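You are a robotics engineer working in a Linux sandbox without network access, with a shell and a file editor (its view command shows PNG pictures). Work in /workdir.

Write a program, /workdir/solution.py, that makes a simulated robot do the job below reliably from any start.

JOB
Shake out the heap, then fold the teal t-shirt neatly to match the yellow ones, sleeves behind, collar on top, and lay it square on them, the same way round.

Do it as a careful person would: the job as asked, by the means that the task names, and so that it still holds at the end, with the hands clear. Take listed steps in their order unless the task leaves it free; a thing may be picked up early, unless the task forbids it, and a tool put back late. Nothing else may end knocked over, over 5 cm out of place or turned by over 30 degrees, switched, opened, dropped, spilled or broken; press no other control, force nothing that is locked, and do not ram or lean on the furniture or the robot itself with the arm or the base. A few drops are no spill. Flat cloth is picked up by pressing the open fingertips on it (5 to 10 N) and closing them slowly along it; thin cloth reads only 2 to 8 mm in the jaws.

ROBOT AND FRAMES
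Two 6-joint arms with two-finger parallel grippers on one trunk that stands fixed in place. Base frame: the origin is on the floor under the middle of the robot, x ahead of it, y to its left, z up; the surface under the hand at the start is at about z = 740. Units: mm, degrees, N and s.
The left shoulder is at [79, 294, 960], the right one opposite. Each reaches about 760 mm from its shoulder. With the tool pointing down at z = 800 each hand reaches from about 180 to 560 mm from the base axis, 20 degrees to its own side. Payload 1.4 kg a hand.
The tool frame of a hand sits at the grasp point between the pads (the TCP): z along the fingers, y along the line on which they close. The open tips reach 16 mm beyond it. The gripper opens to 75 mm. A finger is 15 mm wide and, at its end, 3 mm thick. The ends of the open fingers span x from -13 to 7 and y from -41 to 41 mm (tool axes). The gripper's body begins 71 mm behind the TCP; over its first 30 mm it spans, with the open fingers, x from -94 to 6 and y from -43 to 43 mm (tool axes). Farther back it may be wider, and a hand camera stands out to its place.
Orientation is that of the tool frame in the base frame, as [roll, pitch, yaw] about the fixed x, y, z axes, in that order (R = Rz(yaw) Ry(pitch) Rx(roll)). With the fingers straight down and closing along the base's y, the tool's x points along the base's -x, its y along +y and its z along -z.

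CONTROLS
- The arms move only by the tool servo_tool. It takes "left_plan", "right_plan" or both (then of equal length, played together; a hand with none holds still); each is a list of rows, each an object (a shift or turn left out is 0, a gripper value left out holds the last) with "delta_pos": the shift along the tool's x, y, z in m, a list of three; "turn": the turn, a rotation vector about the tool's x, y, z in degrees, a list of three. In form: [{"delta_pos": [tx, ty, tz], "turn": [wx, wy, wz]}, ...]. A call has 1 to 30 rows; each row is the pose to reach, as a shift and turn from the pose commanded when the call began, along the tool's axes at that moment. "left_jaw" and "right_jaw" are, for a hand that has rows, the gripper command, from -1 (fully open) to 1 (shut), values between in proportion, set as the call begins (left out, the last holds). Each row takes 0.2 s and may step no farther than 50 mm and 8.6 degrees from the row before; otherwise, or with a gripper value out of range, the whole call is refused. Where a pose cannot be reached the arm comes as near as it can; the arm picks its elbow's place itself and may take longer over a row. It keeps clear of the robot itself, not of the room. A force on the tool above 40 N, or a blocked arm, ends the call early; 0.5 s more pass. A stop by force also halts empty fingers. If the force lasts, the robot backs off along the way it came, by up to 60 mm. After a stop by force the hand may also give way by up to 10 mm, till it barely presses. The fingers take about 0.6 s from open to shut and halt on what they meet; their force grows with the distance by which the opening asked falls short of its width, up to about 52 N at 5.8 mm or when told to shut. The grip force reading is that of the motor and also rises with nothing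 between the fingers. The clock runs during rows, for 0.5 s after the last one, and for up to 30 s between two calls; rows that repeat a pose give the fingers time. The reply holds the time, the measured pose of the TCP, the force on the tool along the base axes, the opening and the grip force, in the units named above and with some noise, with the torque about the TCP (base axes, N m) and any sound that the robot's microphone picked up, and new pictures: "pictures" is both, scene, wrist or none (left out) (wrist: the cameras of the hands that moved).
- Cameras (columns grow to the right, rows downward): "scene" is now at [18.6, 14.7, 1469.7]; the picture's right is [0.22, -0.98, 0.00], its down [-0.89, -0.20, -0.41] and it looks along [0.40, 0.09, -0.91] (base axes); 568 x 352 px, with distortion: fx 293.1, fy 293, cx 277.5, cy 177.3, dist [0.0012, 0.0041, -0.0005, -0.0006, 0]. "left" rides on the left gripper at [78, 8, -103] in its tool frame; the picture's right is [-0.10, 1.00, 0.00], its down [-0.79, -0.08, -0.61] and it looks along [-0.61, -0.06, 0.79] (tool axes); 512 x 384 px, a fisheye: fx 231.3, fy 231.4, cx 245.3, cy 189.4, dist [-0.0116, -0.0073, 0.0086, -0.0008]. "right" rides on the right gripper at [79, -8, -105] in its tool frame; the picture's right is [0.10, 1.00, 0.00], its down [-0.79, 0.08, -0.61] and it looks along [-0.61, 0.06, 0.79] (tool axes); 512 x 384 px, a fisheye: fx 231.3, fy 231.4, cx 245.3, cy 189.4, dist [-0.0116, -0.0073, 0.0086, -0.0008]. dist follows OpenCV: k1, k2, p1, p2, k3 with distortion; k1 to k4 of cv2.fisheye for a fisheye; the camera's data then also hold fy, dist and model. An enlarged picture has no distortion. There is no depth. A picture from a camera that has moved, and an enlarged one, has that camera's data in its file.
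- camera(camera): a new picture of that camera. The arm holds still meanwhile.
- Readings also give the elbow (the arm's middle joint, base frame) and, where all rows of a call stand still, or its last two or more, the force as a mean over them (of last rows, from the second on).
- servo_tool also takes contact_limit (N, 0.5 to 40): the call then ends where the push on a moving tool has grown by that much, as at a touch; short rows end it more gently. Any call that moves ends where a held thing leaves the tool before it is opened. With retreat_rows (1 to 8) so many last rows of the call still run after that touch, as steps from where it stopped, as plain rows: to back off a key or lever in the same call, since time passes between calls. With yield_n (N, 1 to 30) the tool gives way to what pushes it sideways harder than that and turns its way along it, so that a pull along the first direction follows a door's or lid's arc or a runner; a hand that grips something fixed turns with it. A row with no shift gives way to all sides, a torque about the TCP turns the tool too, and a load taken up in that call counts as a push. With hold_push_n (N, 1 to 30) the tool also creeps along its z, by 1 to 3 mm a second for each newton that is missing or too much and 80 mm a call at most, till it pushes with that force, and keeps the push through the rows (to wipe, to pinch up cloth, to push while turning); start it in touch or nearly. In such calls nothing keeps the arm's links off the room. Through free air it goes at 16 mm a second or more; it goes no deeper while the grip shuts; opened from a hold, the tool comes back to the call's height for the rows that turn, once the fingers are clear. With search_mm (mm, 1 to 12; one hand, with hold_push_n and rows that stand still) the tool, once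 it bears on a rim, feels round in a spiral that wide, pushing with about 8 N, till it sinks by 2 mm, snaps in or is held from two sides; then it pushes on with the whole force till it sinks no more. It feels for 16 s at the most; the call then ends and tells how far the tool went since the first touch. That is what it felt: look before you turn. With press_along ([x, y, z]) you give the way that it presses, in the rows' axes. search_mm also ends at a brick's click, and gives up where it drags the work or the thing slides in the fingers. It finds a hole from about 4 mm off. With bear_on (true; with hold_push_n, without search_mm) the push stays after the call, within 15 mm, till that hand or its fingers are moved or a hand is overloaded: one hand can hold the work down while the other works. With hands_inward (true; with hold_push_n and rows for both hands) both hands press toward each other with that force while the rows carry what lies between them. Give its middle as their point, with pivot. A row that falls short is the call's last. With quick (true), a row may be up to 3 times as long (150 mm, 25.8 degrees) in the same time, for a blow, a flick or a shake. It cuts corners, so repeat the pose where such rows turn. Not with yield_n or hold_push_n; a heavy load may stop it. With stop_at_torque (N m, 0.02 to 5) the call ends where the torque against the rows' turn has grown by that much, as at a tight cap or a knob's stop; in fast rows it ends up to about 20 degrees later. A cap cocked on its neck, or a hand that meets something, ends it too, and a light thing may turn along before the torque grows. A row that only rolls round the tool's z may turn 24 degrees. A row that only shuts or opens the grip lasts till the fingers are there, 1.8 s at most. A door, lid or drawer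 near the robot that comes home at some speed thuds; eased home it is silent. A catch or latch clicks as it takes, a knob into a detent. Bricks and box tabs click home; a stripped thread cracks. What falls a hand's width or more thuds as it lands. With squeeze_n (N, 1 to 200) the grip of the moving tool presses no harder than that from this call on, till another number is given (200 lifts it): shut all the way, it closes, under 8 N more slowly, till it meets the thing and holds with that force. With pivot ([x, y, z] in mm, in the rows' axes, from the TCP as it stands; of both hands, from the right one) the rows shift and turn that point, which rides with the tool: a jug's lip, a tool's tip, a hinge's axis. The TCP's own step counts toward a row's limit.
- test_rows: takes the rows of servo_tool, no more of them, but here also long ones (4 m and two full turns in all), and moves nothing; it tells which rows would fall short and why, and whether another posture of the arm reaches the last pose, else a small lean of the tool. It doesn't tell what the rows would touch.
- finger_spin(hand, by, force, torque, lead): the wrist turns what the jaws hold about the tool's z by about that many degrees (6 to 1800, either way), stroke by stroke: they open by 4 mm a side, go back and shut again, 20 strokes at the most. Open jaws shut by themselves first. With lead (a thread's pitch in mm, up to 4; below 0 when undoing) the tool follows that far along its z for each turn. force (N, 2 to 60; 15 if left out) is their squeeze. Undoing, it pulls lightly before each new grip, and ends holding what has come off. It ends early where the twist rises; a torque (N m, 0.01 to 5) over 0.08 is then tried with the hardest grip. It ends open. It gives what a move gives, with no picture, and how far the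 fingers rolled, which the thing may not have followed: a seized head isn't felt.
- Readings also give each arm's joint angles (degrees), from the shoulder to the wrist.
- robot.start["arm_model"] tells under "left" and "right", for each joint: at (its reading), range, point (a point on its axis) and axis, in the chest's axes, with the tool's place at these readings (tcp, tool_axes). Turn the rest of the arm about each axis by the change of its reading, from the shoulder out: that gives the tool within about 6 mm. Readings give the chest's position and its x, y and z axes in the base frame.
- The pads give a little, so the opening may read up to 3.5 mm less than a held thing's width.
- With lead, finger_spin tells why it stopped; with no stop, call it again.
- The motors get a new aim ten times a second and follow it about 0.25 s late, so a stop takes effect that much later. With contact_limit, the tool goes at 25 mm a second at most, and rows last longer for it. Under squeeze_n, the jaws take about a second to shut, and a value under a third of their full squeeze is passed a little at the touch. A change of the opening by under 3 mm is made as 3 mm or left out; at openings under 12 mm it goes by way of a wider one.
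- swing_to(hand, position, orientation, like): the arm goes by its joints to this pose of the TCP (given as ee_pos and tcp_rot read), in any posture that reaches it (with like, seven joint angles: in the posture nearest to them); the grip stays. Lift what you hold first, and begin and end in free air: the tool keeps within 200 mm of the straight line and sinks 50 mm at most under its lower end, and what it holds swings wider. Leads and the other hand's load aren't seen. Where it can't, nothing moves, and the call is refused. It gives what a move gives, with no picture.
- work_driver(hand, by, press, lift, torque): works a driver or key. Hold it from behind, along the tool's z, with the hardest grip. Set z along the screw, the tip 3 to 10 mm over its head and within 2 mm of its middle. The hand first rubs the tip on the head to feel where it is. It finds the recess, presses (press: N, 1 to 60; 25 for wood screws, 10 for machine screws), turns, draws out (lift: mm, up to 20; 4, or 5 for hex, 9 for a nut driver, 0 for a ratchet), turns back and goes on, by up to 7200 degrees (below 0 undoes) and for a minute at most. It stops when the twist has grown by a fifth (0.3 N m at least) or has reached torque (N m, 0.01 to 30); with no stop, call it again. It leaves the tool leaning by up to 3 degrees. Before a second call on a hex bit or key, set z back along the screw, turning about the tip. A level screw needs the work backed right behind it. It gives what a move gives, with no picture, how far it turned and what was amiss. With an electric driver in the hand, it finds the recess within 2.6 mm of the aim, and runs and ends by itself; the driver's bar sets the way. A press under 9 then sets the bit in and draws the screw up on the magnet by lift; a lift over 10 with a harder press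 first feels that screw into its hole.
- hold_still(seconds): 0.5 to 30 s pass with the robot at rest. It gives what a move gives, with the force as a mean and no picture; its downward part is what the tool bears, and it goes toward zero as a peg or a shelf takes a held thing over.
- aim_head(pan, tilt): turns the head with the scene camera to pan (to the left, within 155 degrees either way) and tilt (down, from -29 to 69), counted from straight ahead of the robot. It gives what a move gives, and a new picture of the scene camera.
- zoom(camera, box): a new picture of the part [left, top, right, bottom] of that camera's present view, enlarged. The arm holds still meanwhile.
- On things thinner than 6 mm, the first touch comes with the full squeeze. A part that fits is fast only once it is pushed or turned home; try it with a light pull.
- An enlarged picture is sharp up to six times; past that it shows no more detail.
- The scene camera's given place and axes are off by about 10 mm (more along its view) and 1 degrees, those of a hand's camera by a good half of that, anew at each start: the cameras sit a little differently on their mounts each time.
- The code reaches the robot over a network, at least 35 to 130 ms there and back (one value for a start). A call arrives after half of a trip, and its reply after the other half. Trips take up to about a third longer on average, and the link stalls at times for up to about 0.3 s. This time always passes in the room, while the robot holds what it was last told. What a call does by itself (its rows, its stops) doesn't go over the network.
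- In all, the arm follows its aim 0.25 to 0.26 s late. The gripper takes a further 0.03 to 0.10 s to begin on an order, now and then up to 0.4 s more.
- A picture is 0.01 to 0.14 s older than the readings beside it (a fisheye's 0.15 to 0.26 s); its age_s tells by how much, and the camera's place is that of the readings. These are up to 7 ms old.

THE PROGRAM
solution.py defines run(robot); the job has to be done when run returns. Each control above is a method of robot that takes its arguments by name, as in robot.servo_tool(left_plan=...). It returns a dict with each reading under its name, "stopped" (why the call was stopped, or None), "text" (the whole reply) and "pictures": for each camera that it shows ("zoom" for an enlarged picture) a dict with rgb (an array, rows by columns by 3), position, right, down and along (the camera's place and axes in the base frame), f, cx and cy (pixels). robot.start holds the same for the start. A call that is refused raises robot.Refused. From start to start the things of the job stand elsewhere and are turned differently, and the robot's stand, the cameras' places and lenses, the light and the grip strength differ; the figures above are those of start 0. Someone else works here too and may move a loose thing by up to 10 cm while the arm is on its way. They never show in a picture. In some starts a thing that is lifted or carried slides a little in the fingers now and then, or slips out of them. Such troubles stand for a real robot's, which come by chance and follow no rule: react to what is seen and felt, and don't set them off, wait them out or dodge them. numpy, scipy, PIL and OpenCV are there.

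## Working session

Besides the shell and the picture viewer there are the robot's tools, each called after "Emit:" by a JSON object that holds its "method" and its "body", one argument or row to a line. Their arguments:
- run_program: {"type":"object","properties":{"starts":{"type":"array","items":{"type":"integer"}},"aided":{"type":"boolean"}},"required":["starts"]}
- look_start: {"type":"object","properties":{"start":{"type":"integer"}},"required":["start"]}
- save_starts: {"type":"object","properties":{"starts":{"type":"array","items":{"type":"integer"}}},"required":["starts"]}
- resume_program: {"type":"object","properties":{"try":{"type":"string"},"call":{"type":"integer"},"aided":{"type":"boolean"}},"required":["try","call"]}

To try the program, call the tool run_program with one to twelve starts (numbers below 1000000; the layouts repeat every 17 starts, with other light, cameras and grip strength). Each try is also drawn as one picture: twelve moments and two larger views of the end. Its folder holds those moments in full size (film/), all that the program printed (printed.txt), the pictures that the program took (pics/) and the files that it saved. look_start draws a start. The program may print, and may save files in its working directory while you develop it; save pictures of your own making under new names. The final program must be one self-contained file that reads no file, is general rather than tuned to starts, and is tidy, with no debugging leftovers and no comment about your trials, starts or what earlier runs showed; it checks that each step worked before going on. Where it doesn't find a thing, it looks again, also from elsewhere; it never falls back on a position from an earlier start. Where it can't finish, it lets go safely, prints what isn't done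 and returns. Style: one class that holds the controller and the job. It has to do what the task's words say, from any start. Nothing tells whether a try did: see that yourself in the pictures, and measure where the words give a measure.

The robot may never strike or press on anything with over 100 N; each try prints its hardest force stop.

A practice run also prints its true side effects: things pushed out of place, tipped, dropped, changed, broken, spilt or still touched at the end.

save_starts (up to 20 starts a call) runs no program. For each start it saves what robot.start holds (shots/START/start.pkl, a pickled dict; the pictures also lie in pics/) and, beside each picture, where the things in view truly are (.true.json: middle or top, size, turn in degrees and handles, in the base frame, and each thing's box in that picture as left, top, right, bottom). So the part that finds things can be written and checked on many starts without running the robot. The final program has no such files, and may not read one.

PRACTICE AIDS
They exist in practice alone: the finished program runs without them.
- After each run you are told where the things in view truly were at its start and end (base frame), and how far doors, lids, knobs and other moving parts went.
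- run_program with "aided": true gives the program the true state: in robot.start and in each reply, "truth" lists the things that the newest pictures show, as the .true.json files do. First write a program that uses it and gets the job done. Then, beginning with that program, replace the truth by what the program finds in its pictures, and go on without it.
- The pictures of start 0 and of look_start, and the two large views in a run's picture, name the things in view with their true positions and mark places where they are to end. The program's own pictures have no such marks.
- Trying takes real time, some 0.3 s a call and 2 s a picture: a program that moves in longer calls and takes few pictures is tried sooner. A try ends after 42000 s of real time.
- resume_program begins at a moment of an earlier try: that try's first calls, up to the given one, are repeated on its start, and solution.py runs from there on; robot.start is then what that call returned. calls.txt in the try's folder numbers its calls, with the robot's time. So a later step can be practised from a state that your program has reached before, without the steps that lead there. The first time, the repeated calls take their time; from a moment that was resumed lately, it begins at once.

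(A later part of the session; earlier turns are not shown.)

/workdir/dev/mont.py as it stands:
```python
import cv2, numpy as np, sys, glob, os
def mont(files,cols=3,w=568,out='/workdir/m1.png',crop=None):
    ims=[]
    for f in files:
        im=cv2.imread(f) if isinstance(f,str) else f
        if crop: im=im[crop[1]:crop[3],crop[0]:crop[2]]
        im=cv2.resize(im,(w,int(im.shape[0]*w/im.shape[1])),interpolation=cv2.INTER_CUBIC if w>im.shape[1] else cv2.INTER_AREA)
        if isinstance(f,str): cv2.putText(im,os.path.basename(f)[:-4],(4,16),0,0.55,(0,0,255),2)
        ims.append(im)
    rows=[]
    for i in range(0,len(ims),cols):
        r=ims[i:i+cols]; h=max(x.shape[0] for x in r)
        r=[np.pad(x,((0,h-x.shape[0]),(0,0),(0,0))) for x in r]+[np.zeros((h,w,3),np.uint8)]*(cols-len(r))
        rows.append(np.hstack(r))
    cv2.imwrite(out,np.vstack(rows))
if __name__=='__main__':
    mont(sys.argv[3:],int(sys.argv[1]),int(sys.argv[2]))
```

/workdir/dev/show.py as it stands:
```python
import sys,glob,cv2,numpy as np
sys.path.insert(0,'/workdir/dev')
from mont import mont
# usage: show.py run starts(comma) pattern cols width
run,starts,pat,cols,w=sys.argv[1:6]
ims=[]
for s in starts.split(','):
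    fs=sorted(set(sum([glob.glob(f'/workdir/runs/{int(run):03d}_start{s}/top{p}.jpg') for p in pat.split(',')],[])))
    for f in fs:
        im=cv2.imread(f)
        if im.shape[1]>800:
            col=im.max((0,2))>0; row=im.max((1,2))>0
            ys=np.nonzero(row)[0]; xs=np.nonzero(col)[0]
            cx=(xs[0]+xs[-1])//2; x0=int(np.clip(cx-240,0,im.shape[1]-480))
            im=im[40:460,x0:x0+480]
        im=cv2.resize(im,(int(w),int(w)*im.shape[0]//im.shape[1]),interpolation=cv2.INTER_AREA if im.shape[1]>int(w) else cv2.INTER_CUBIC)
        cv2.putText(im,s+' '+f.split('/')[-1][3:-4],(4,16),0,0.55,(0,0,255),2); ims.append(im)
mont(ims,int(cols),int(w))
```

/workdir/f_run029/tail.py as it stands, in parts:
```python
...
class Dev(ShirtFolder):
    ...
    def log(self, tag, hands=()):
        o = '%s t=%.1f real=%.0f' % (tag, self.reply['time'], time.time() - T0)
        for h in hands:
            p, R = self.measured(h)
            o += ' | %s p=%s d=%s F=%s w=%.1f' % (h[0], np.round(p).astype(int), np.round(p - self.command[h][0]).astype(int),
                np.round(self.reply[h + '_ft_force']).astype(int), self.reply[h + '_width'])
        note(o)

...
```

```bash
cd /workdir/f; cat tail.py x22.py x26.py x27.py x29.py ed.py off.py
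```

```text
# ======================================================================= development only
import time, traceback
T0 = time.time()
np.set_printoptions(suppress=True, precision=1, linewidth=200, legacy='1.25')


def note(*a):
    with open('log.txt', 'a') as f:
        print(*a, file=f)


def ang(R):
    a = Rotation.from_matrix(R @ np.diag([-1, 1, -1.])).as_euler('ZYX', degrees=True)
    return '%d/%d/%d' % (round(a[0]), round(-a[1]), round(a[2]))


class Dev(ShirtFolder):
    count, tag, shaking = 0, 'look', True

    def save(self, tag, im):
        self.count += 1
        cv2.imwrite('top%02d_%s.jpg' % (self.count, tag), im)

    def log(self, tag, hands=()):
        o = '%s t=%.1f real=%.0f' % (tag, self.reply['time'], time.time() - T0)
        for h in hands:
            p, R = self.measured(h)
            o += ' | %s p=%s d=%s F=%s w=%.1f' % (h[0], np.round(p).astype(int), np.round(p - self.command[h][0]).astype(int),
                np.round(self.reply[h + '_ft_force']).astype(int), self.reply[h + '_width'])
        note(o)

    def things(self, word):
        return [t for t in self.reply.get('truth', []) if word in t['name']]

    def snap(self, tag, rgb, pose=None, marks=()):
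        im = np.ascontiguousarray(rgb[..., ::-1])
        px = lambda p: np.round(((np.asarray(p) - MAP[0, 0]) / CELL)[..., ::-1] * 8).astype(np.int32)
        if pose is not None:
            cv2.polylines(im, [px(to_base(pose, PATTERN))], True, (0, 0, 255), 1, cv2.LINE_AA, 3)
        for m in marks:
            cv2.circle(im, tuple(int(v) for v in px(m[:2])), 40, (0, 255, 255), 2, cv2.LINE_AA, 3)
        self.save(tag, np.ascontiguousarray(im[::-1, ::-1][50:450, 170:770]))

    def peek(self, tag):
        self.save(tag, self.robot.camera(camera='scene')['pictures']['scene']['rgb'][..., ::-1])

    def play(self, paths, opening=None, **options):
        try:
            super().play(paths, opening, **options)
        finally:
            if self.reply['stopped'] or 'out of reach' in self.reply['text']:
                note('SHORT', self.reply['stopped'], [l for l in self.reply['text'].splitlines() if 'reach' in l])
                self.log('   at', paths)

    def plan(self, tracks, apart=30):
        poses, cost = super().plan(tracks, apart)
        if len(next(iter(tracks.values()))) > 4:
            note('  plan', round(cost), ' | '.join(h[0] + ' ' + ' '.join(ang(r) for p, r in poses[h][3:]) for h in poses))
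        return poses, cost

    def see_cloth(self, height=2.0, spot=AHEAD):
        rgb, cells, rim = super().see_cloth(height, spot)
        self.seen, self.fitted = rgb, None
        self.looks = getattr(self, 'looks', 0) + 1
        cv2.imwrite('raw%02d_%d.png' % (self.looks, height), rgb[..., ::-1])
        note('SEE', self.looks, 'share %.2f' % (area_of(cells) / AREA), 't=%.0f real=%.0f' % (self.reply['time'], time.time() - T0),
             [(t['lies_open'], t['top_z'], np.int32(t['own_corners'])[:, :2].tolist()) for t in self.things('teal')])
        return rgb, cells, rim

    def fit_shirt(self, rim, pose, marks=None, halved=False):
        out = ShirtFolder.fit_shirt(rim, pose, marks, halved)
        self.fitted = out[0]
        note('  FIT', out[0], 'print' if marks else 'outline', 'gaps', np.abs(out[1]).mean().round(1), out[1].max().round(), out[2],
             [round(self.corner_gap(out[0], [g * [1, s]])) for g in (HEM_GRIP, WAIST_GRIP - [50, 0], SHOULDER_GRIP) for s in (1, -1)])
        return out

    def take_aim(self, hand, goal, seen):
        out = super().take_aim(hand, goal, seen)
        note('  aim', hand[0], seen, 'q', self.offsets[hand], 'shift', goal[0] - out[0])
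        return out

    def pick_up(self, poses, opening, folded=False):
        tag = traceback.extract_stack()[-2].name
        tag = traceback.extract_stack()[-3].name if tag == 'lift_and_shake' else tag
        note('OP', tag, {h: p[3][0] for h, p in poses.items()}, {h: ang(p[3][1]) for h, p in poses.items()})
        self.snap(tag, self.seen, self.fitted, [p[3][0] for p in poses.values()])
        out = super().pick_up(poses, opening, folded)
        self.log('  held', poses)
        return out

    def carry(self, poses):
        super().carry(poses)
        self.log('  carried', poses)

    def shake(self, stroke):
        if stroke > 60 or self.shaking:
            super().shake(stroke)

    def choose_lay(self, *a):
        out = super().choose_lay(*a)
        note('  lay', out)
        return out

    def print_faces_robot(self):
        out = super().print_faces_robot()
        note('  PRINT faces robot', out)
        self.save('hang%d' % out, self.head['rgb'][..., ::-1])
        return out

    def see_pile(self, spot):
        super().see_pile(spot)
        note('PILE', self.pile, [(t['centre'][:2], t['yaw'] + 90) for t in self.things('yellow')])

    def slide_pile(self, goal):
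        note('SLIDE to', goal)
        super().slide_pile(goal)

    def glide(self, goal):
        super().glide(goal)
        p, R = with_joints_turned('left', self.measured('left'), self.offsets['left'])
        note('   glide', np.round(p).astype(int), 'miss', (p - goal[0]).round(), Rotation.from_matrix(R @ goal[1].T).as_rotvec(degrees=True), 'F', np.round(self.reply['left_ft_force']))

    def plan_push(self, push):
        out = super().plan_push(push)
        note('  push', np.round(push), 'cost', round(out[0]), 'opening', out[2], ang(out[1][5][1]))
        return out

    def see_stack(self, expected):
        super().see_stack(expected)
        note('STACK', self.pile, 'expected', expected, 'home', self.home, [(t['centre'][:2], t['yaw'] + 90) for t in self.things('yellow')])
        self.from_head('home')

    def pile_picture(self, view, height):
        a, b = np.meshgrid(np.arange(165, -165, -0.8), np.arange(150, -150, -0.8), indexing='ij')
        return np.ascontiguousarray(sample(view, at(np.dstack([a, b]) @ axes_of(self.pile[2]).T + self.pile[:2], height))[..., ::-1])

    def from_head(self, tag):
        pile = self.pile
        im = self.pile_picture(self.enlarge(at(pile[:2] + 220 * unit(np.arange(0, 360, 30)), 55)), 55)
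        cv2.rectangle(im, (int(55.5 / .8), int(50.5 / .8)), (int(244.5 / .8), int(279.5 / .8)), (0, 0, 255), 1)
        self.save(tag, im)
        slabs = sorted(self.things('yellow'), key=lambda t: -t['centre'][2])
        if slabs:
            pile = np.r_[slabs[0]['centre'][:2], slabs[0]['yaw'] + 90]
        rel = lambda p: np.r_[to_own(pile, p[:2]), p[2] - 782].round().astype(int)
        for t in self.things('teal'):
            note(tag.upper(), 'centre', rel(t['centre']), 'top', t['top_z'] - 782, 'neck', rel(t['neck']), 'corners', *[rel(c)[:2] for c in t['own_corners']], 'open', t['lies_open'])

    def inspect(self):
        super().inspect()
        if self.stack is not None:
            note('JUDGE', self.faults, 'edges', np.percentile(self.stack, [10, 90], axis=0).T.round().tolist(), 'extremes', np.percentile(self.stack, [0, 100], axis=0).T.round().tolist(), 'pile', self.pile)
            self.from_head('laid')
            if not REDO:
                print('faults', self.faults)
                self.faults = []
        else:
            note('JUDGE', self.faults)

    def let_go(self):
        note('LETGO')
        self.peek('trouble')
        super().let_go()

    def crumple(self, uv, spot, drift=(0, 0)):
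        """Make a heap of the flat shirt."""
        rgb, cells, rim = self.see_cloth()
        pose = self.fit_shirt(rim, *self.find_print(rgb, cells))[0]
        grip = to_base(pose, uv)
        hand = 'left' if grip[1] > -50 else 'right'
        spot = np.array(spot, float)
        path = [(grip, 0, 100), ((grip + spot) / 2, 0, 300), (spot, 0, 400), (spot + drift, 0, 250), (spot - drift, 0, 150), (spot, 0, 70)]
        track = [way(at(grip, 0), 90, roll_play=1), *self.loose_track(path, 0)]
        self.put_down(self.pick_up(self.plan_visit({hand: track})[0], 32))
        self.let_go_at = np.zeros(2)
        self.lifts = 0


REDO = False


def run(robot):
    global MOST_LIFTS, MOST_GOES, REDO, LIFTS_TO_REFOLD
    MOST_LIFTS, MOST_GOES, REDO, LIFTS_TO_REFOLD = 12, 4, True, 7
    Dev(robot).job()


class Exp(Dev):
    forced = False

    def inspect(self):
        super().inspect()
        if self.stack is not None and not self.forced and min(length_of(np.array([[389, 464], [379, 601], [529, 467]]) - self.home[:2])) < 12:
            self.forced = True
            self.faults.append('forced refold')


def run(robot):
    global MOST_LIFTS, MOST_GOES, REDO, LIFTS_TO_REFOLD
    MOST_LIFTS, MOST_GOES, REDO, LIFTS_TO_REFOLD = 16, 5, True, 7
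    Exp(robot).job()


class Exp(Dev):
    deeper = 0

    def plan_laying(self, pose, crease):
        poses, cost = super().plan_laying(pose, crease)
        tip, rot = poses['right'][3]
        poses['right'][3] = tip - self.deeper * UP, rot
        return poses, cost

    def pat_down(self):
        self.face(self.pile[:2])
        self.from_head('laid0')
        super().pat_down()

    def return_pile(self):
        pass


def run(robot):
    global MOST_LIFTS, MOST_GOES, STRETCH
    MOST_LIFTS, MOST_GOES = 3, 2
    c = Exp(robot)
    k = (start_id(robot) - 3072) // 17
    c.deeper, STRETCH = [(0, 9), (7, 9), (0, 17), (7, 17)][k // 3]
    note('VARIANT', k, c.deeper, STRETCH)
    c.job()


class Exp(Dev):
    forced = False

    def pat_down(self):
        global PATS
        PATS = [(-95, -38, 0), (-95, 38, 0)]
        super().pat_down()
        self.face(self.pile[:2])
        self.from_head('laid0')
        PATS = [(15, -76, 90), (15, 76, 90)]
        super().pat_down()

    def inspect(self):
        super().inspect()
        if self.stack is not None and not self.forced and min(length_of(np.array([[439, 417], [379, 601], [529, 467], [306, 492]]) - self.home[:2])) < 12:
            self.forced = True
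            self.faults.append('forced refold')


def run(robot):
    global MOST_LIFTS, MOST_GOES, REDO, LIFTS_TO_REFOLD
    MOST_LIFTS, MOST_GOES, REDO, LIFTS_TO_REFOLD = 15, 5, True, 7
    Exp(robot).job()
def sub(fn, a, b):
    s=open(fn).read(); assert s.count(a)==1,(fn,a,s.count(a)); open(fn,'w').write(s.replace(a,b))
import pickle,glob
exec(open('/workdir/solution.py').read())
note=lambda *a:print(*a)
ROOMS={0:(5.5,708,-266),1:(6,690,-216),2:(-14,686,-202),3:(-13,664,-192),5:(-4,680,-184),7:(4,720,-176),9:(-6,732,-298),10:(-12.5,698,-184),12:(14.5,722,-288),13:(10,686,-278),15:(-4.5,722,-244),16:(-11.5,696,-246)}
HOMES={0:(441,492,33),1:(306,492,18),2:(455,437,-13),3:(530,452,2),4:(389,464,8),5:(433,500,-20),6:(439,417,-8),7:(379,601,6),8:(420,485,15),9:(499,355,-22),10:(529,467,-30),11:(408,465,-15),12:(307,538,46),13:(245,500,20),14:(429,460,35),15:(525,418,1),16:(566,278,9)}
def fake(s=0,cls=None):
    class Rb: start=pickle.load(open(f'/workdir/shots/0/start.pkl','rb'))
    c=(cls or ShirtFolder)(Rb())
    c.command={h:(c.resting_place(h),orient(0,15)) for h in HANDS}
    angle,far,right=ROOMS.get(s,(0,700,-200))
    c.table_axes=axes_of(angle); c.table_far=far; c.table_near=far-520; c.table_right=right
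    c.pile=c.home=np.array(HOMES[s],float)
    return c
```

```bash
cd /workdir; for s in 2141; do echo == $s; cut -c1-260 runs/029_start$s/log.txt | head -150; cat runs/029_start$s/printed.txt | head -30; done
```

```text
== 2141
PILE [563.2 276.4   8.7] [([566.0, 278.0], 9.0), ([576.0, 285.0], 6.0)]
SEE 1 share 0.20 t=16 real=38 [(0.2, 851.0, [[244, -135], [316, -141], [350, -253], [284, -60]])]
SEE 2 share 0.20 t=18 real=43 [(0.2, 851.0, [[244, -135], [316, -141], [350, -253], [284, -60]])]
  plan 13 l 40/0/0 40/0/-10 50/0/-20 60/-5/-40 60/-10/-60
  plan 13 r -40/0/0 -50/0/10 -60/0/20 -60/-5/40 -60/-10/60
  plan 28 l -60/35/0 -60/40/0 -60/45/10 -60/55/20 -60/65/30
  plan 13 r -40/0/0 -50/0/10 -60/0/20 -60/-5/40 -60/-10/60
OP draw_out {'left': array([279.5, -56. , 740. ])} {'left': '40/0/0'}
  aim l [ 0.4  0.3 -2.9  1.6  0.9  1.5] q [ 0.   0.4 -0.1  0.8 -0.2 -1.4] shift [ 0.4  0.3 -2.9]
  held t=33.7 real=400 | l p=[284 -67 746] d=[  5 -10   1] F=[ 2 -2  0] w=3.7
  carried t=38.9 real=532 | l p=[ 394   94 1306] d=[-4  4 -7] F=[-4 -1 -8] w=3.2
  lay (array([ 328., -270.]), -100.0)
  plan 22 l 60/-10/-40 50/-5/-30 40/0/-30 40/0/-30 40/5/-30 40/10/-20 40/10/-20
  carried t=50.5 real=766 | l p=[ 328 -271  764] d=[0 2 8] F=[-5 12  2] w=3.0
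SEE 3 share 0.32 t=58 real=820 [(0.34, 782.0, [[362, -38], [327, 46], [317, 102], [328, -253]])]
  plan 11 l 68/0/0 68/0/0 68/0/0 69/0/-10 70/0/-20 | r 48/5/0 48/5/0 48/10/0 49/15/0 50/20/-10
OP stretch_out {'left': array([326.6,  85. , 740. ]), 'right': array([ 313.4, -273.1,  740. ])} {'left': '68/0/0', 'right': '48/5/0'}
  aim l [ 2.6  0.5 -2.9  1.8  0.4  2.2] q [-0.1  0.4 -0.2  0.5 -1.  -2.1] shift [ 2.6  0.5 -2.9]
  aim r [ 2.3 -4.4 -3.6 -3.7  2.3  3.1] q [ 0.7  1.  -0.4  0.9  2.5 -2.3] shift [ 2.3 -4.4 -3.6]
  held t=69.4 real=982 | l p=[323  83 742] d=[-1 -2 -3] F=[ 0  1 -1] w=3.0 | r p=[ 306 -268  744] d=[-5  1 -2] F=[0 0 1] w=4.4
  carried t=72.8 real=1075 | l p=[ 401  208 1070] d=[ 3 -9 -5] F=[ 0 -2 -3] w=3.0 | r p=[ 400 -200 1079] d=[ 1 14  2] F=[-7 -1 -6] w=4.1
  lay (array([274.,  -6.]), 180.0)
  plan 15 l 80/0/-20 80/0/-10 80/0/0 80/0/0 80/5/0 80/10/0 80/10/0 | r 60/20/-10 60/15/0 60/10/0 60/10/0 60/10/0 60/10/0 60/10/0
  carried t=82.6 real=1329 | l p=[274 202 757] d=[ 0 -9  6] F=[ 0 -1  3] w=2.8 | r p=[ 274 -209  752] d=[-1  9  1] F=[2 1 1] w=4.1
SEE 4 share 0.60 t=87 real=1384 [(0.65, 787.0, [[526, -227], [544, 77], [252, 175], [293, -196]])]
  FIT [324.9 -71.  177.4  -0.3  -3.9] outline gaps 24.9 25.0 [] [2, 2, 2, 1, 0, 0]
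  plan 12 l 77/-5/0 77/-5/-10 78/-10/-10 79/-15/-20 80/-25/-30 | r 67/5/0 67/10/0 68/15/-10 69/20/-20 70/30/-30
OP open_out {'left': array([526. ,  61.5, 740. ]), 'right': array([ 512.5, -220.5,  740. ])} {'left': '77/-5/0', 'right': '67/5/0'}
  aim l [-0.1 -2.   1.1  0.3 -1.2  1.4] q [-0.3 -0.2  0.  -0.4 -0.5 -1.4] shift [-0.1 -2.   1.1]
  aim r [-1.3 -2.9 -1.6 -2.2  0.6  3.6] q [ 0.5  0.2  0.1  0.7  1.6 -2.9] shift [-1.3 -2.9 -1.6]
  held t=104.4 real=1584 | l p=[527  59 742] d=[ 1 -4  2] F=[ 4 -1  1] w=4.8 | r p=[ 508 -219  744] d=[-6 -1  0] F=[-7 -1  0] w=2.5
  carried t=108.6 real=1656 | l p=[ 402  147 1177] d=[ 3  0 -2] F=[ 2 -2  2] w=4.6 | r p=[ 401 -134 1177] d=[ 2  8 -7] F=[ 1  0 -2] w=2.3
  PRINT faces robot True
  plan 41 l 50/-5/-10 50/-5/0 50/-5/0 50/-5/0 50/-5/0 50/-5/0 50/-5/0 50/-5/0 50/0/0 50/5/0 | r 130/15/-50 130/20/-40 130/20/-40 120/20/-30 110/20/-20 100/20/-10 90/20/-10 80/25/-10 70/20/-10 60/20/-10
  carried t=121.3 real=1842 | l p=[259 -22 754] d=[7 1 6] F=[-1  5  2] w=4.1 | r p=[536 -12 752] d=[-12  10  -1] F=[8 6 2] w=2.3
SEE 5 share 0.50 t=127 real=1893 [(0.54, 775.0, [[544, -40], [254, -35], [264, 161], [592, 84]])]
  plan 32 l 1/25/0 1/25/-10 19/20/-20 54/15/-30 80/10/-40 | r 61/25/0 51/25/-10 59/20/-20 94/15/-30 130/10/-40
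OP change_hands {'left': array([536.5, -21. , 740. ]), 'right': array([268. , -25.5, 740. ])} {'left': '1/25/0', 'right': '61/25/0'}
  aim l [-1.9  2.7 -2.3 -2.5  0.7  2.2] q [ 0.5 -0.   0.2  0.2  1.2 -2.5] shift [-1.9  2.7 -2.3]
  aim r [  3.4 -16.1  -8.5  -1.2  -0.7   4.5] q [-0.9  0.2  0.6  0.8 -0.6 -5. ] shift [  3.4 -16.1  -8.5]
  held t=144.0 real=2113 | l p=[542 -23 747] d=[4 0 3] F=[-7  6  1] w=3.0 | r p=[262  -8 753] d=[-2  2  2] F=[-1  0  3] w=1.6
LETGO
  lay (array([ 328., -270.]), -100.0)
  plan 24 l 70/-5/-40 50/0/-30 40/0/-30 40/0/-30 40/5/-30 40/10/-20 40/10/-20
  carried t=163.2 real=2445 | l p=[ 326 -269  757] d=[0 2 8] F=[-6 11  1] w=2.8
SEE 6 share 0.31 t=171 real=2506 [(0.39, 777.0, [[338, -287], [357, -101], [328, 53], [454, 7]])]
JUDGE ['the t-shirt does not lie folded on the pile']
SEE 7 share 0.36 t=173 real=2510 [(0.39, 777.0, [[338, -287], [357, -101], [328, 53], [454, 7]])]
SEE 8 share 0.36 t=175 real=2514 [(0.39, 777.0, [[338, -287], [357, -101], [328, 53], [454, 7]])]
  plan 7 l 62/0/0 62/0/0 64/0/0 67/0/-10 70/0/-20 | r 72/0/0 72/0/0 74/0/0 77/0/-10 80/0/-20
OP stretch_out {'left': array([373.4, 145.2, 740. ]), 'right': array([ 317.5, -278.1,  740. ])} {'left': '62/0/0', 'right': '72/0/0'}
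  aim l [ 3.1 -0.2 -2.5  0.9  2.4  2.5] q [ 0.2  0.7 -0.5  1.  -0.  -2.2] shift [ 3.1 -0.2 -2.5]
  aim r [  4.4 -12.1  -0.4  -0.2   0.9   2.8] q [-0.9  0.3 -0.1  0.4  0.7 -3.5] shift [  4.4 -12.1  -0.4]
  held t=186.0 real=2614 | l p=[370 143 741] d=[ 0 -2 -3] F=[ 2  0 -2] w=2.5 | r p=[ 311 -268  741] d=[-2 -2 -1] F=[1 0 1] w=3.2
  carried t=189.5 real=2662 | l p=[ 400  238 1068] d=[ 0 -6 -7] F=[ 0 -4 -4] w=2.5 | r p=[ 397 -224 1070] d=[ 0 13 -2] F=[-4 -2 -5] w=3.0
  lay (array([274.,  -6.]), 180.0)
  plan 14 l 80/0/-20 80/0/-10 80/0/0 80/0/0 80/5/0 80/10/0 80/10/0 | r 80/5/-20 80/5/-10 70/5/0 70/5/0 70/5/0 70/5/0 70/5/0
  carried t=199.7 real=2820 | l p=[275 228 756] d=[ -1 -10   6] F=[ 0 -1  3] w=2.5 | r p=[ 274 -240  754] d=[2 4 5] F=[0 0 4] w=3.0
SEE 9 share 0.56 t=204 real=2850 [(0.6, 768.0, [[288, -238], [495, -118], [475, 192], [443, 30]])]
  FIT [276.1  11.5 109.1  -1.4  -0.1] outline gaps 35.8 30.0 [] [9, 7, 0, 4, 0, 2]
  plan 9 l 91/0/0 91/0/0 87/0/-10 79/0/-20 70/0/-30 | r 101/5/0 101/5/0 97/5/-10 89/10/-20 80/15/-30
OP open_out {'left': array([347.5, 219. , 740. ]), 'right': array([ 476.5, -112.5,  740. ])} {'left': '91/0/0', 'right': '101/5/0'}
  aim l [ 3.9  0.9 -1.5  1.4 -0.3  1.3] q [-0.2  0.1 -0.1 -0.3 -1.1 -1.4] shift [ 3.9  0.9 -1.5]
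  aim r [ 1.6 -8.4 -1.9 -1.8 -0.5  3. ] q [-0.1  0.2  0.2  0.4  1.7 -2.9] shift [ 1.6 -8.4 -1.9]
  held t=220.8 real=3078 | l p=[342 219 741] d=[-2  1 -2] F=[-2 -1 -2] w=3.7 | r p=[ 472 -108  742] d=[-3 -4 -2] F=[6 3 1] w=2.5
  carried t=224.6 real=3138 | l p=[ 397  185 1150] d=[0 4 2] F=[-4  1 -6] w=3.5 | r p=[ 400 -171 1142] d=[ 3  5 -8] F=[ 1 -2 -4] w=2.5
  PRINT faces robot True
  lay (array([652., 162.]), -10.0)
  plan 26 l 90/5/-20 90/5/-20 90/5/-20 90/5/-30 90/5/-30 90/10/-20 90/10/-20 | r 60/25/-10 60/25/-10 60/30/-10 60/35/-10 60/35/-10 60/30/-10 60/25/-10
  carried t=237.8 real=3339 | l p=[692 341 785] d=[10  1 36] F=[-8 -1  8] w=3.5 | r p=[617  -8 764] d=[-1  1 10] F=[-13  -6   2] w=2.5
SEE 10 share 0.82 t=244 real=3401 [(0.78, 802.0, [[342, 32], [639, -22], [586, 330], [354, 356]])]
  FIT [574.4 203.3  79.7  -0.1   3.1] print gaps 22.5 25.0 [] [11, 26, 12, 35, 25, 17]
  plan 8420 l 44/5/0 44/10/0 28/15/0 -6/25/0 -40/35/0 | r 44/65/0 164/-40/-60 158/-35/-60 124/-25/-50 90/-20/-50
  plan 2453 l -6/45/0 -6/50/-10 4/45/-10 32/35/-20 60/30/-30 | r 64/65/0 -6/65/60 4/50/40 32/45/20 60/50/10
  plan 54 l 12/45/0 12/50/0 22/40/0 41/30/0 60/30/-10 | r 52/5/0 52/5/0 62/5/0 81/5/-10 100/5/-20
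OP stretch_out {'left': array([728.8, 372.6, 740. ]), 'right': array([362.,  42., 740.])} {'left': '12/45/0', 'right': '52/5/0'}
  aim l None q [-0.2  0.1 -0.1 -0.3 -1.1 -1.4] shift [1.2 0.4 1.5]
  aim r [  1.6 -11.5  -1.8  -5.2  -0.    4.3] q [ 0.4  0.5 -0.1  2.3  2.8 -3.8] shift [  1.6 -11.5  -1.8]
SHORT stopped in row 1 (left hand): the arm was blocked; the commanded pose is now the measured one []
   at t=271.0 real=3887 | l p=[733 396 743] d=[0 0 0] F=[10  1  0] w=0.0
LETGO
SEE 11 share 0.66 t=283 real=4087 [(0.74, 800.0, [[335, 34], [638, 8], [576, 341], [352, 358]])]
JUDGE ['the t-shirt does not lie folded on the pile']
SEE 12 share 0.76 t=285 real=4092 [(0.74, 800.0, [[335, 34], [638, 8], [576, 341], [352, 358]])]
SEE 13 share 0.77 t=287 real=4096 [(0.74, 800.0, [[335, 34], [638, 8], [576, 341], [352, 358]])]
  FIT [560.3 223.6  82.3   0.2  -2.2] print gaps 27.4 36.0 [] [18, 26, 8, 34, 33, 18]
  plan 8807 l -1/10/0 -1/10/0 -19/10/10 -55/10/20 -90/15/30 | r 49/65/0 169/-40/-60 161/-40/-60 125/-20/-50 100/-15/-40
  plan 2360 l -11/45/0 -21/50/0 -13/45/0 13/35/-10 40/35/-20 | r 59/65/0 -11/65/60 -3/50/40 23/45/30 50/50/20
  plan 39 l -7/35/0 -7/30/0 -24/25/10 -57/25/20 -90/30/30 | r 33/40/0 43/45/0 26/45/10 -7/35/20 -40/30/30
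  plan 48 l -47/40/0 -47/45/0 -28/45/-10 11/40/-20 50/40/-30 | r 43/40/0 43/40/0 52/30/-10 91/20/-20 130/15/-40
OP open_out {'left': array([391. ,  49.5, 740. ]), 'right': array([632.5,  19.5, 740. ])} {'left': '-7/35/0', 'right': '33/40/0'}
  aim l [-1.5  1.4  0.5 -0.1  0.3  1.2] q [ 0.  -0.2  0.   0.5 -0.2 -1.1] shift [-1.5  1.4  0.5]
  aim r None q [ 0.4  0.5 -0.1  2.3  2.8 -3.8] shift [ -4.2 -10.1 -17.5]
SHORT stopped in row 1 (right hand): the force on the tool passed its limit at 46 N (the readings are from after the stop); the commanded pose is now the measured one []
   at t=297.8 real=4153 | l p=[396  47 750] d=[0 0 0] F=[ 1 -2 -2] w=32.0 | r p=[638  30 767] d=[0 0 0] F=[-8 -4  1] w=32.4
LETGO
SEE 14 share 0.66 t=306 real=4229 [(0.75, 800.0, [[333, 36], [638, 5], [576, 341], [352, 358]])]
JUDGE ['the t-shirt does not lie folded on the pile']
SEE 15 share 0.76 t=308 real=4235 [(0.75, 800.0, [[333, 36], [638, 5], [576, 341], [352, 358]])]
SEE 16 share 0.77 t=310 real=4240 [(0.75, 800.0, [[333, 36], [638, 5], [576, 341], [352, 358]])]
  FIT [560.5 223.4  82.5   0.2  -2.2] print gaps 27.5 40.0 [] [18, 26, 9, 34, 33, 18]
  plan 8799 l -11/10/0 -11/10/0 -29/10/10 -65/10/20 -100/15/30 | r 49/65/0 169/-40/-60 161/-40/-60 125/-25/-50 100/-20/-40
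  plan 2359 l -11/45/0 -21/50/0 -13/45/0 13/35/-10 40/35/-20 | r 59/65/0 -11/65/60 -3/50/40 23/45/30 50/50/20
  plan 36 l -7/30/0 -7/25/0 -24/25/10 -57/25/20 -90/30/30 | r 43/40/0 53/45/0 36/45/0 3/40/10 -30/45/20
  plan 45 l -47/40/0 -47/45/0 -28/45/-10 11/40/-20 50/40/-30 | r 43/40/0 43/40/0 52/30/-10 91/20/-20 130/15/-40
OP open_out {'left': array([392.5,  48. , 740. ]), 'right': array([629.5,  18. , 740. ])} {'left': '-7/30/0', 'right': '43/40/0'}
  aim l [-1.2  0.   0.5 -0.5  0.8  1. ] q [ 0.2 -0.1 -0.1  0.5  0.5 -1. ] shift [-1.2  0.   0.5]
  aim r [ -5.8 -20.5 -13.1  -4.5   1.3   1.8] q [-0.7 -0.5  0.3  3.9  1.  -3.8] shift [ -5.8 -20.5 -13.1]
SHORT None ['right hand out of reach, approached as far as the arm can: row 9 (row 9: the arm is stretched; short by 9.0 mm and 1.0 degrees)']
   at t=322.9 real=4362 | l p=[400  44 744] d=[ 29 -20  36] F=[-2  4 16] w=32.0 | r p=[646  44 764] d=[41 26 90] F=[-1 -1 12] w=32.4
  held t=330.4 real=4546 | l p=[404  43 746] d=[10 -5  5] F=[-1  1  0] w=2.8 | r p=[638  45 778] d=[ 3  6 23] F=[-4 -2  2] w=2.5
  carried t=335.3 real=4637 | l p=[ 402  124 1188] d=[0 0 5] F=[-5  1 -8] w=2.5 | r p=[ 409  -99 1194] d=[-1  6 -5] F=[ 2  0 -3] w=2.5
  PRINT faces robot False
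  lay (array([220., -54.]), 180.0)
  plan 55 l -90/30/30 -90/20/20 -90/15/10 -90/10/0 -90/5/0 -80/5/0 -70/5/0 | r -70/20/30 -70/10/20 -70/0/10 -70/-5/0 -70/-5/0 -70/0/0 -70/5/0
SHORT None ['right hand out of reach, approached as far as the arm can: row 10 (row 10: the arm is stretched; short by 16.0 mm and 1.0 degrees)']
   at t=343.2 real=4724 | l p=[ 656   64 1194] d=[0 0 0] F=[ 0 -1  1] w=2.5 | r p=[ 642 -167 1236] d=[0 0 0] F=[-5 -1 -2] w=2.3
LETGO
  lay (array([ 328., -270.]), -100.0)
  plan 95 l -80/30/30 -80/30/20 -80/30/10 -80/35/10 -80/35/10 -70/30/10 -60/25/10
  carried t=359.8 real=4910 | l p=[ 357 -278  761] d=[28 -7 11] F=[-5 12  3] w=2.3
SEE 17 share 0.27 t=368 real=4966 [(0.33, 787.0, [[328, -234], [348, -134], [444, 90], [430, 36]])]
JUDGE ['the t-shirt does not lie folded on the pile']
SEE 18 share 0.31 t=370 real=4971 [(0.33, 787.0, [[328, -234], [348, -134], [444, 90], [430, 36]])]
SEE 19 share 0.31 t=371 real=4975 [(0.33, 787.0, [[328, -234], [348, -134], [444, 90], [430, 36]])]
  plan 12 l -88/5/0 -88/5/0 -85/5/0 -77/5/10 -70/5/20 | r -78/5/0 -78/5/0 -75/5/0 -67/5/10 -60/5/20
OP stretch_out {'left': array([473.9, 110.1, 740. ]), 'right': array([ 345.7, -275. ,  740. ])} {'left': '-88/5/0', 'right': '-78/5/0'}
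  aim l [ 2.   4.1 -3.6 -0.6 -2.8  1.9] q [ 0.3 -0.   0.5 -1.9 -0.7 -1.4] shift [ 2.   4.1 -3.6]
  aim r [-3.9  1.4 -3.8 -4.1  5.4  4.2] q [ 1.4  1.1 -0.8  2.7  2.9 -2.5] shift [-3.9  1.4 -3.8]
  held t=386.7 real=5177 | l p=[474 107 743] d=[ 2  1 -2] F=[ 5 -3  1] w=4.1 | r p=[ 358 -273  749] d=[9 3 3] F=[0 0 1] w=4.6
  carried t=390.1 real=5229 | l p=[ 399  223 1070] d=[  6 -19   0] F=[ 4 -5  4] w=2.8 | r p=[ 410 -236 1089] d=[1 5 5] F=[-7  0 -6] w=4.1
  lay (array([274.,  -6.]), 180.0)
  plan 14 l -80/5/20 -80/5/10 -80/5/0 -80/5/0 -80/5/0 -80/5/0 -70/5/0 | r -70/5/20 -70/5/10 -70/5/0 -70/5/0 -70/5/0 -70/10/0 -70/10/0
  carried t=400.0 real=5351 | l p=[275 228 755] d=[ 6 -8  5] F=[ 1 -1  2] w=2.5 | r p=[ 284 -232  758] d=[-1 11  6] F=[0 0 3] w=4.1
SEE 20 share 0.45 t=405 real=5390 [(0.49, 770.0, [[225, -220], [432, -85], [389, 215], [483, -49]])]
  plan 16 l -70/20/0 -70/25/0 -70/35/10 -70/50/20 -70/65/30
  plan 10 r -70/0/0 -70/0/10 -70/0/20 -70/0/40 -70/-5/60
OP draw_out {'left': array([467.1, -49.7, 740. ])} {'left': '-70/20/0'}
  aim l [ 0.1 -0.5 -3.7  0.9 -1.   3.3] q [-0.3  0.3  0.1 -0.8 -1.9 -2.8] shift [ 0.1 -0.5 -3.7]
  held t=421.1 real=5551 | l p=[468 -50 747] d=[ 1 -1  1] F=[-5  4  0] w=3.5
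  carried t=426.3 real=5642 | l p=[ 399   84 1297] d=[ 3 -6 -7] F=[ 0 -2 -6] w=3.5
  lay (array([ 328., -270.]), -100.0)
  plan 27 l -50/40/20 -50/35/10 -50/35/0 -50/40/0 -50/40/0 -50/30/0 -50/25/0
  carried t=437.9 real=5809 | l p=[ 326 -263  755] d=[-1  6  7] F=[-4 13  3] w=3.5
SEE 21 share 0.41 t=445 real=5870 [(0.44, 788.0, [[367, -27], [475, 149], [325, 167], [346, -261]])]
  plan 7 l -87/5/0 -87/5/0 -84/5/0 -77/5/10 -70/5/20 | r -87/0/0 -87/0/0 -84/0/0 -77/0/10 -70/0/20
OP stretch_out {'left': array([462., 145., 740.]), 'right': array([ 337.7, -261. ,  740. ])} {'left': '-87/5/0', 'right': '-87/0/0'}
  aim l [-1.4 -0.3  0.1  2.4 -2.2  4.5] q [-0.6 -0.1  0.2 -1.  -2.5 -4.5] shift [-1.4 -0.3  0.1]
  aim r [-5.9 -0.9 -4.1 -0.7  1.   5. ] q [ 0.4  0.4  0.2  0.2  0.7 -4.1] shift [-5.9 -0.9 -4.1]
  held t=456.8 real=5992 | l p=[462 145 743] d=[-1  0  1] F=[ 8 -3  2] w=2.3 | r p=[ 341 -259  745] d=[-2  1 -1] F=[1 0 2] w=4.4
Trouble: the cloth slipped out of the fingers
Not yet right: the t-shirt does not lie folded on the pile
Trouble: stopped in row 1 (left hand): the arm was blocked; the commanded pose is now the measured one
Not yet right: the t-shirt does not lie folded on the pile
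Trouble: stopped in row 1 (right hand): the force on the tool passed its limit at 46 N (the readings are from after the stop); the commanded pose is now the measured one
Not yet right: the t-shirt does not lie folded on the pile
Trouble: a hand could not reach its place
Not yet right: the t-shirt does not lie folded on the pile
Trouble: the t-shirt would not lie open
Not done: the t-shirt does not lie folded on the pile
```

```bash
cd /workdir; ls runs/029_start2141/ | head -70; python3 dev/show.py 029 2141 '*' 5 400
```

```text
calls.txt
film
film.png
log.txt
pics
printed.txt
raw01_4.png
raw02_2.png
raw03_2.png
raw04_2.png
raw05_2.png
raw06_52.png
raw07_4.png
raw08_2.png
raw09_2.png
raw10_2.png
raw11_52.png
raw12_4.png
raw13_2.png
raw14_52.png
raw15_4.png
raw16_2.png
raw17_52.png
raw18_4.png
raw19_2.png
raw20_2.png
raw21_2.png
raw22_2.png
raw23_2.png
raw24_2.png
raw25_52.png
solution.py
top01_draw_out.jpg
top02_stretch_out.jpg
top03_open_out.jpg
top04_hang1.jpg
top05_change_hands.jpg
top06_trouble.jpg
top07_stretch_out.jpg
top08_open_out.jpg
top09_hang1.jpg
top10_stretch_out.jpg
top11_trouble.jpg
top12_open_out.jpg
top13_trouble.jpg
top14_open_out.jpg
top15_hang0.jpg
top16_trouble.jpg
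top17_stretch_out.jpg
top18_draw_out.jpg
top19_stretch_out.jpg
top20_open_out.jpg
top21_hang0.jpg
top22_change_hands.jpg
top23_draw_out.jpg
top24_trouble.jpg
```

View /workdir/m1.png

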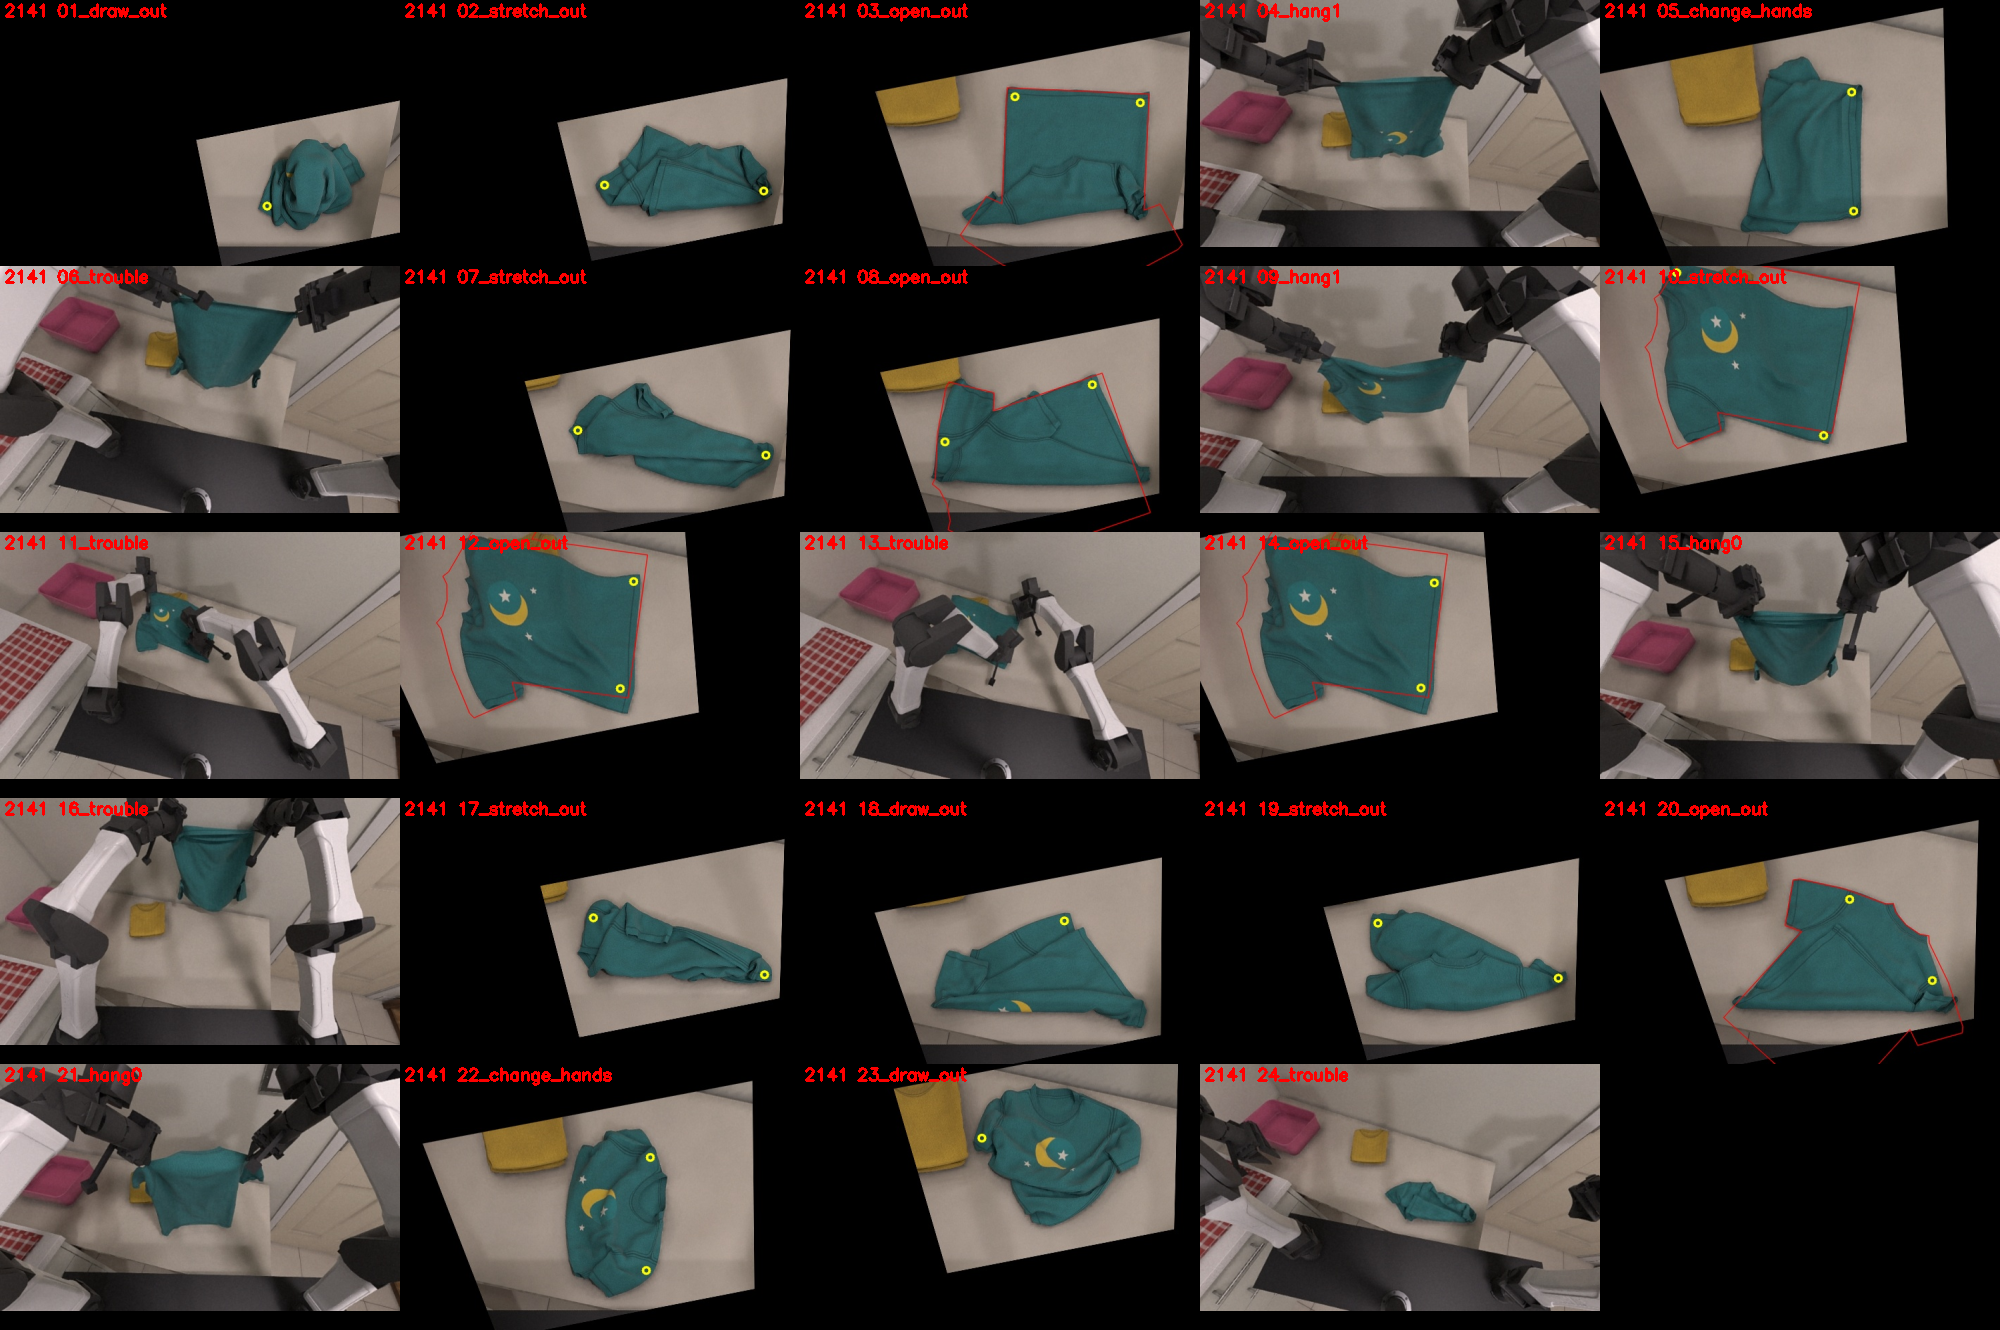

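```bash
cd /workdir; cat > dev/slips.py <<'EOF'
import re,glob,collections
rows=[]
for fn in sorted(glob.glob('runs/0[12]*_start*/log.txt')):
    if int(fn.split('/')[1][:3])<19: continue
    L=open(fn).read().splitlines()
    i=0
    for i,l in enumerate(L):
        if l.startswith('OP '):
            op=l.split()[1]; w=None; res='ok'; short=False
            for m in L[i+1:]:
                if m.startswith('OP ') or m.startswith('SEE'): break
                if m.startswith('  held'): w=[float(x) for x in re.findall(r'w=([\d.]+)',m)]
                if m.startswith('SHORT'): short=True
                if m.startswith('LETGO'): res='short' if short else 'FAIL'; break
            rows.append((fn.split('/')[1],op,w,res))
by=collections.defaultdict(list)
for r in rows: by[r[1]].append(r)
for op,rs in by.items():
    print(op,len(rs),'fails',[(r[0],r[2],r[3]) for r in rs if r[3]!='ok'])
    print('   low w ok:',sorted(min(r[2]) for r in rs if r[2] and r[3]=='ok')[:14])
EOF
python3 dev/slips.py
```

```text
halve 114 fails [('019_start11', [2.7, 2.2], 'short'), ('019_start14', [3.8, 2.6], 'short'), ('019_start3', [2.5, 3.1], 'short'), ('019_start6', [2.2, 3.1], 'short'), ('019_start6', [2.0, 2.2], 'short'), ('019_start9', [1.9, 2.6], 'short'), ('019_start9', [2.9, 3.5], 'short'), ('024_start2062', [1.9, 3.6], 'FAIL'), ('029_start2114', [1.5, 4.6], 'FAIL')]
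   low w ok: [1.6, 1.6, 1.7, 1.9, 1.9, 2.0, 2.0, 2.1, 2.2, 2.2, 2.2, 2.2, 2.2, 2.3]
lay_on_pile 105 fails [('021_start1022', [6.6, 6.4], 'short'), ('025_start1032', [7.0, 6.7], 'short')]
   low w ok: [1.6, 3.5, 3.5, 3.6, 3.6, 3.7, 3.7, 3.7, 3.8, 3.8, 3.8, 3.8, 4.0, 4.1]
open_out 67 fails [('019_start9', [1.9, 3.2], 'FAIL'), ('020_start16', [3.2, 2.0], 'FAIL'), ('020_start33', [4.9, 2.5], 'FAIL'), ('020_start33', [3.8, 2.9], 'FAIL'), ('020_start50', [4.4, 3.2], 'FAIL'), ('021_start1053', [3.5, 3.0], 'short'), ('021_start1053', [3.8, 3.2], 'short'), ('022_start2056', [3.4, 2.3], 'short'), ('022_start2056', [4.1, 2.3], 'short'), ('022_start2056', [3.6, 2.3], 'short'), ('022_start2056', [2.2, 4.0], 'FAIL'), ('022_start2073', [2.4, 2.4], 'short'), ('022_start2073', [2.0, 2.0], 'FAIL'), ('029_start2141', None, 'short'), ('029_start2141', [2.8, 2.5], 'short')]
   low w ok: [1.6, 1.6, 1.7, 1.8, 1.8, 1.9, 1.9, 1.9, 1.9, 2.0, 2.0, 2.1, 2.2, 2.2]
draw_out 147 fails [('019_start11', [1.5], 'FAIL'), ('019_start11', [1.5], 'FAIL'), ('020_start33', [2.5], 'FAIL'), ('020_start50', [2.7], 'FAIL'), ('022_start2043', None, 'FAIL'), ('022_start2043', None, 'FAIL'), ('024_start2057', None, 'FAIL'), ('026_start2077', [4.1], 'short'), ('028_start3106', [3.1], 'FAIL'), ('029_start2109', [2.0], 'FAIL'), ('029_start2117', [1.8], 'short'), ('029_start2117', None, 'FAIL'), ('029_start2117', None, 'FAIL'), ('029_start2141', [4.1], 'FAIL')]
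   low w ok: [1.6, 1.7, 1.7, 1.8, 1.8, 1.8, 1.8, 1.9, 1.9, 1.9, 1.9, 1.9, 2.0, 2.0]
stretch_out 107 fails [('019_start11', [4.8, 5.0], 'FAIL'), ('019_start14', [4.8, 4.2], 'FAIL'), ('019_start3', [3.1, 4.3], 'FAIL'), ('019_start6', [2.2, 5.3], 'FAIL'), ('024_start2057', [1.7, 2.6], 'FAIL'), ('024_start2059', None, 'FAIL'), ('024_start2059', None, 'FAIL'), ('024_start2059', None, 'FAIL'), ('024_start2064', [3.2, 3.6], 'short'), ('024_start2064', [2.1, 4.0], 'FAIL'), ('026_start2081', [3.8, 1.9], 'FAIL'), ('026_start2084', [3.6, 2.2], 'FAIL'), ('029_start2141', None, 'short')]
   low w ok: [1.7, 1.9, 1.9, 2.0, 2.0, 2.0, 2.2, 2.2, 2.2, 2.2, 2.3, 2.3, 2.3, 2.3]
turn_shirt 1 fails []
   low w ok: [3.2]
change_hands 19 fails [('021_start1022', [3.4, 3.5], 'FAIL'), ('024_start2057', [4.3, 4.1], 'short'), ('029_start2109', [5.3, 1.8], 'FAIL'), ('029_start2109', [4.0, 3.5], 'short'), ('029_start2141', [3.0, 1.6], 'FAIL')]
   low w ok: [1.8, 1.9, 2.2, 2.3, 2.3, 2.4, 2.4, 2.6, 2.9, 3.0, 3.0, 3.0, 3.1, 4.6]
```

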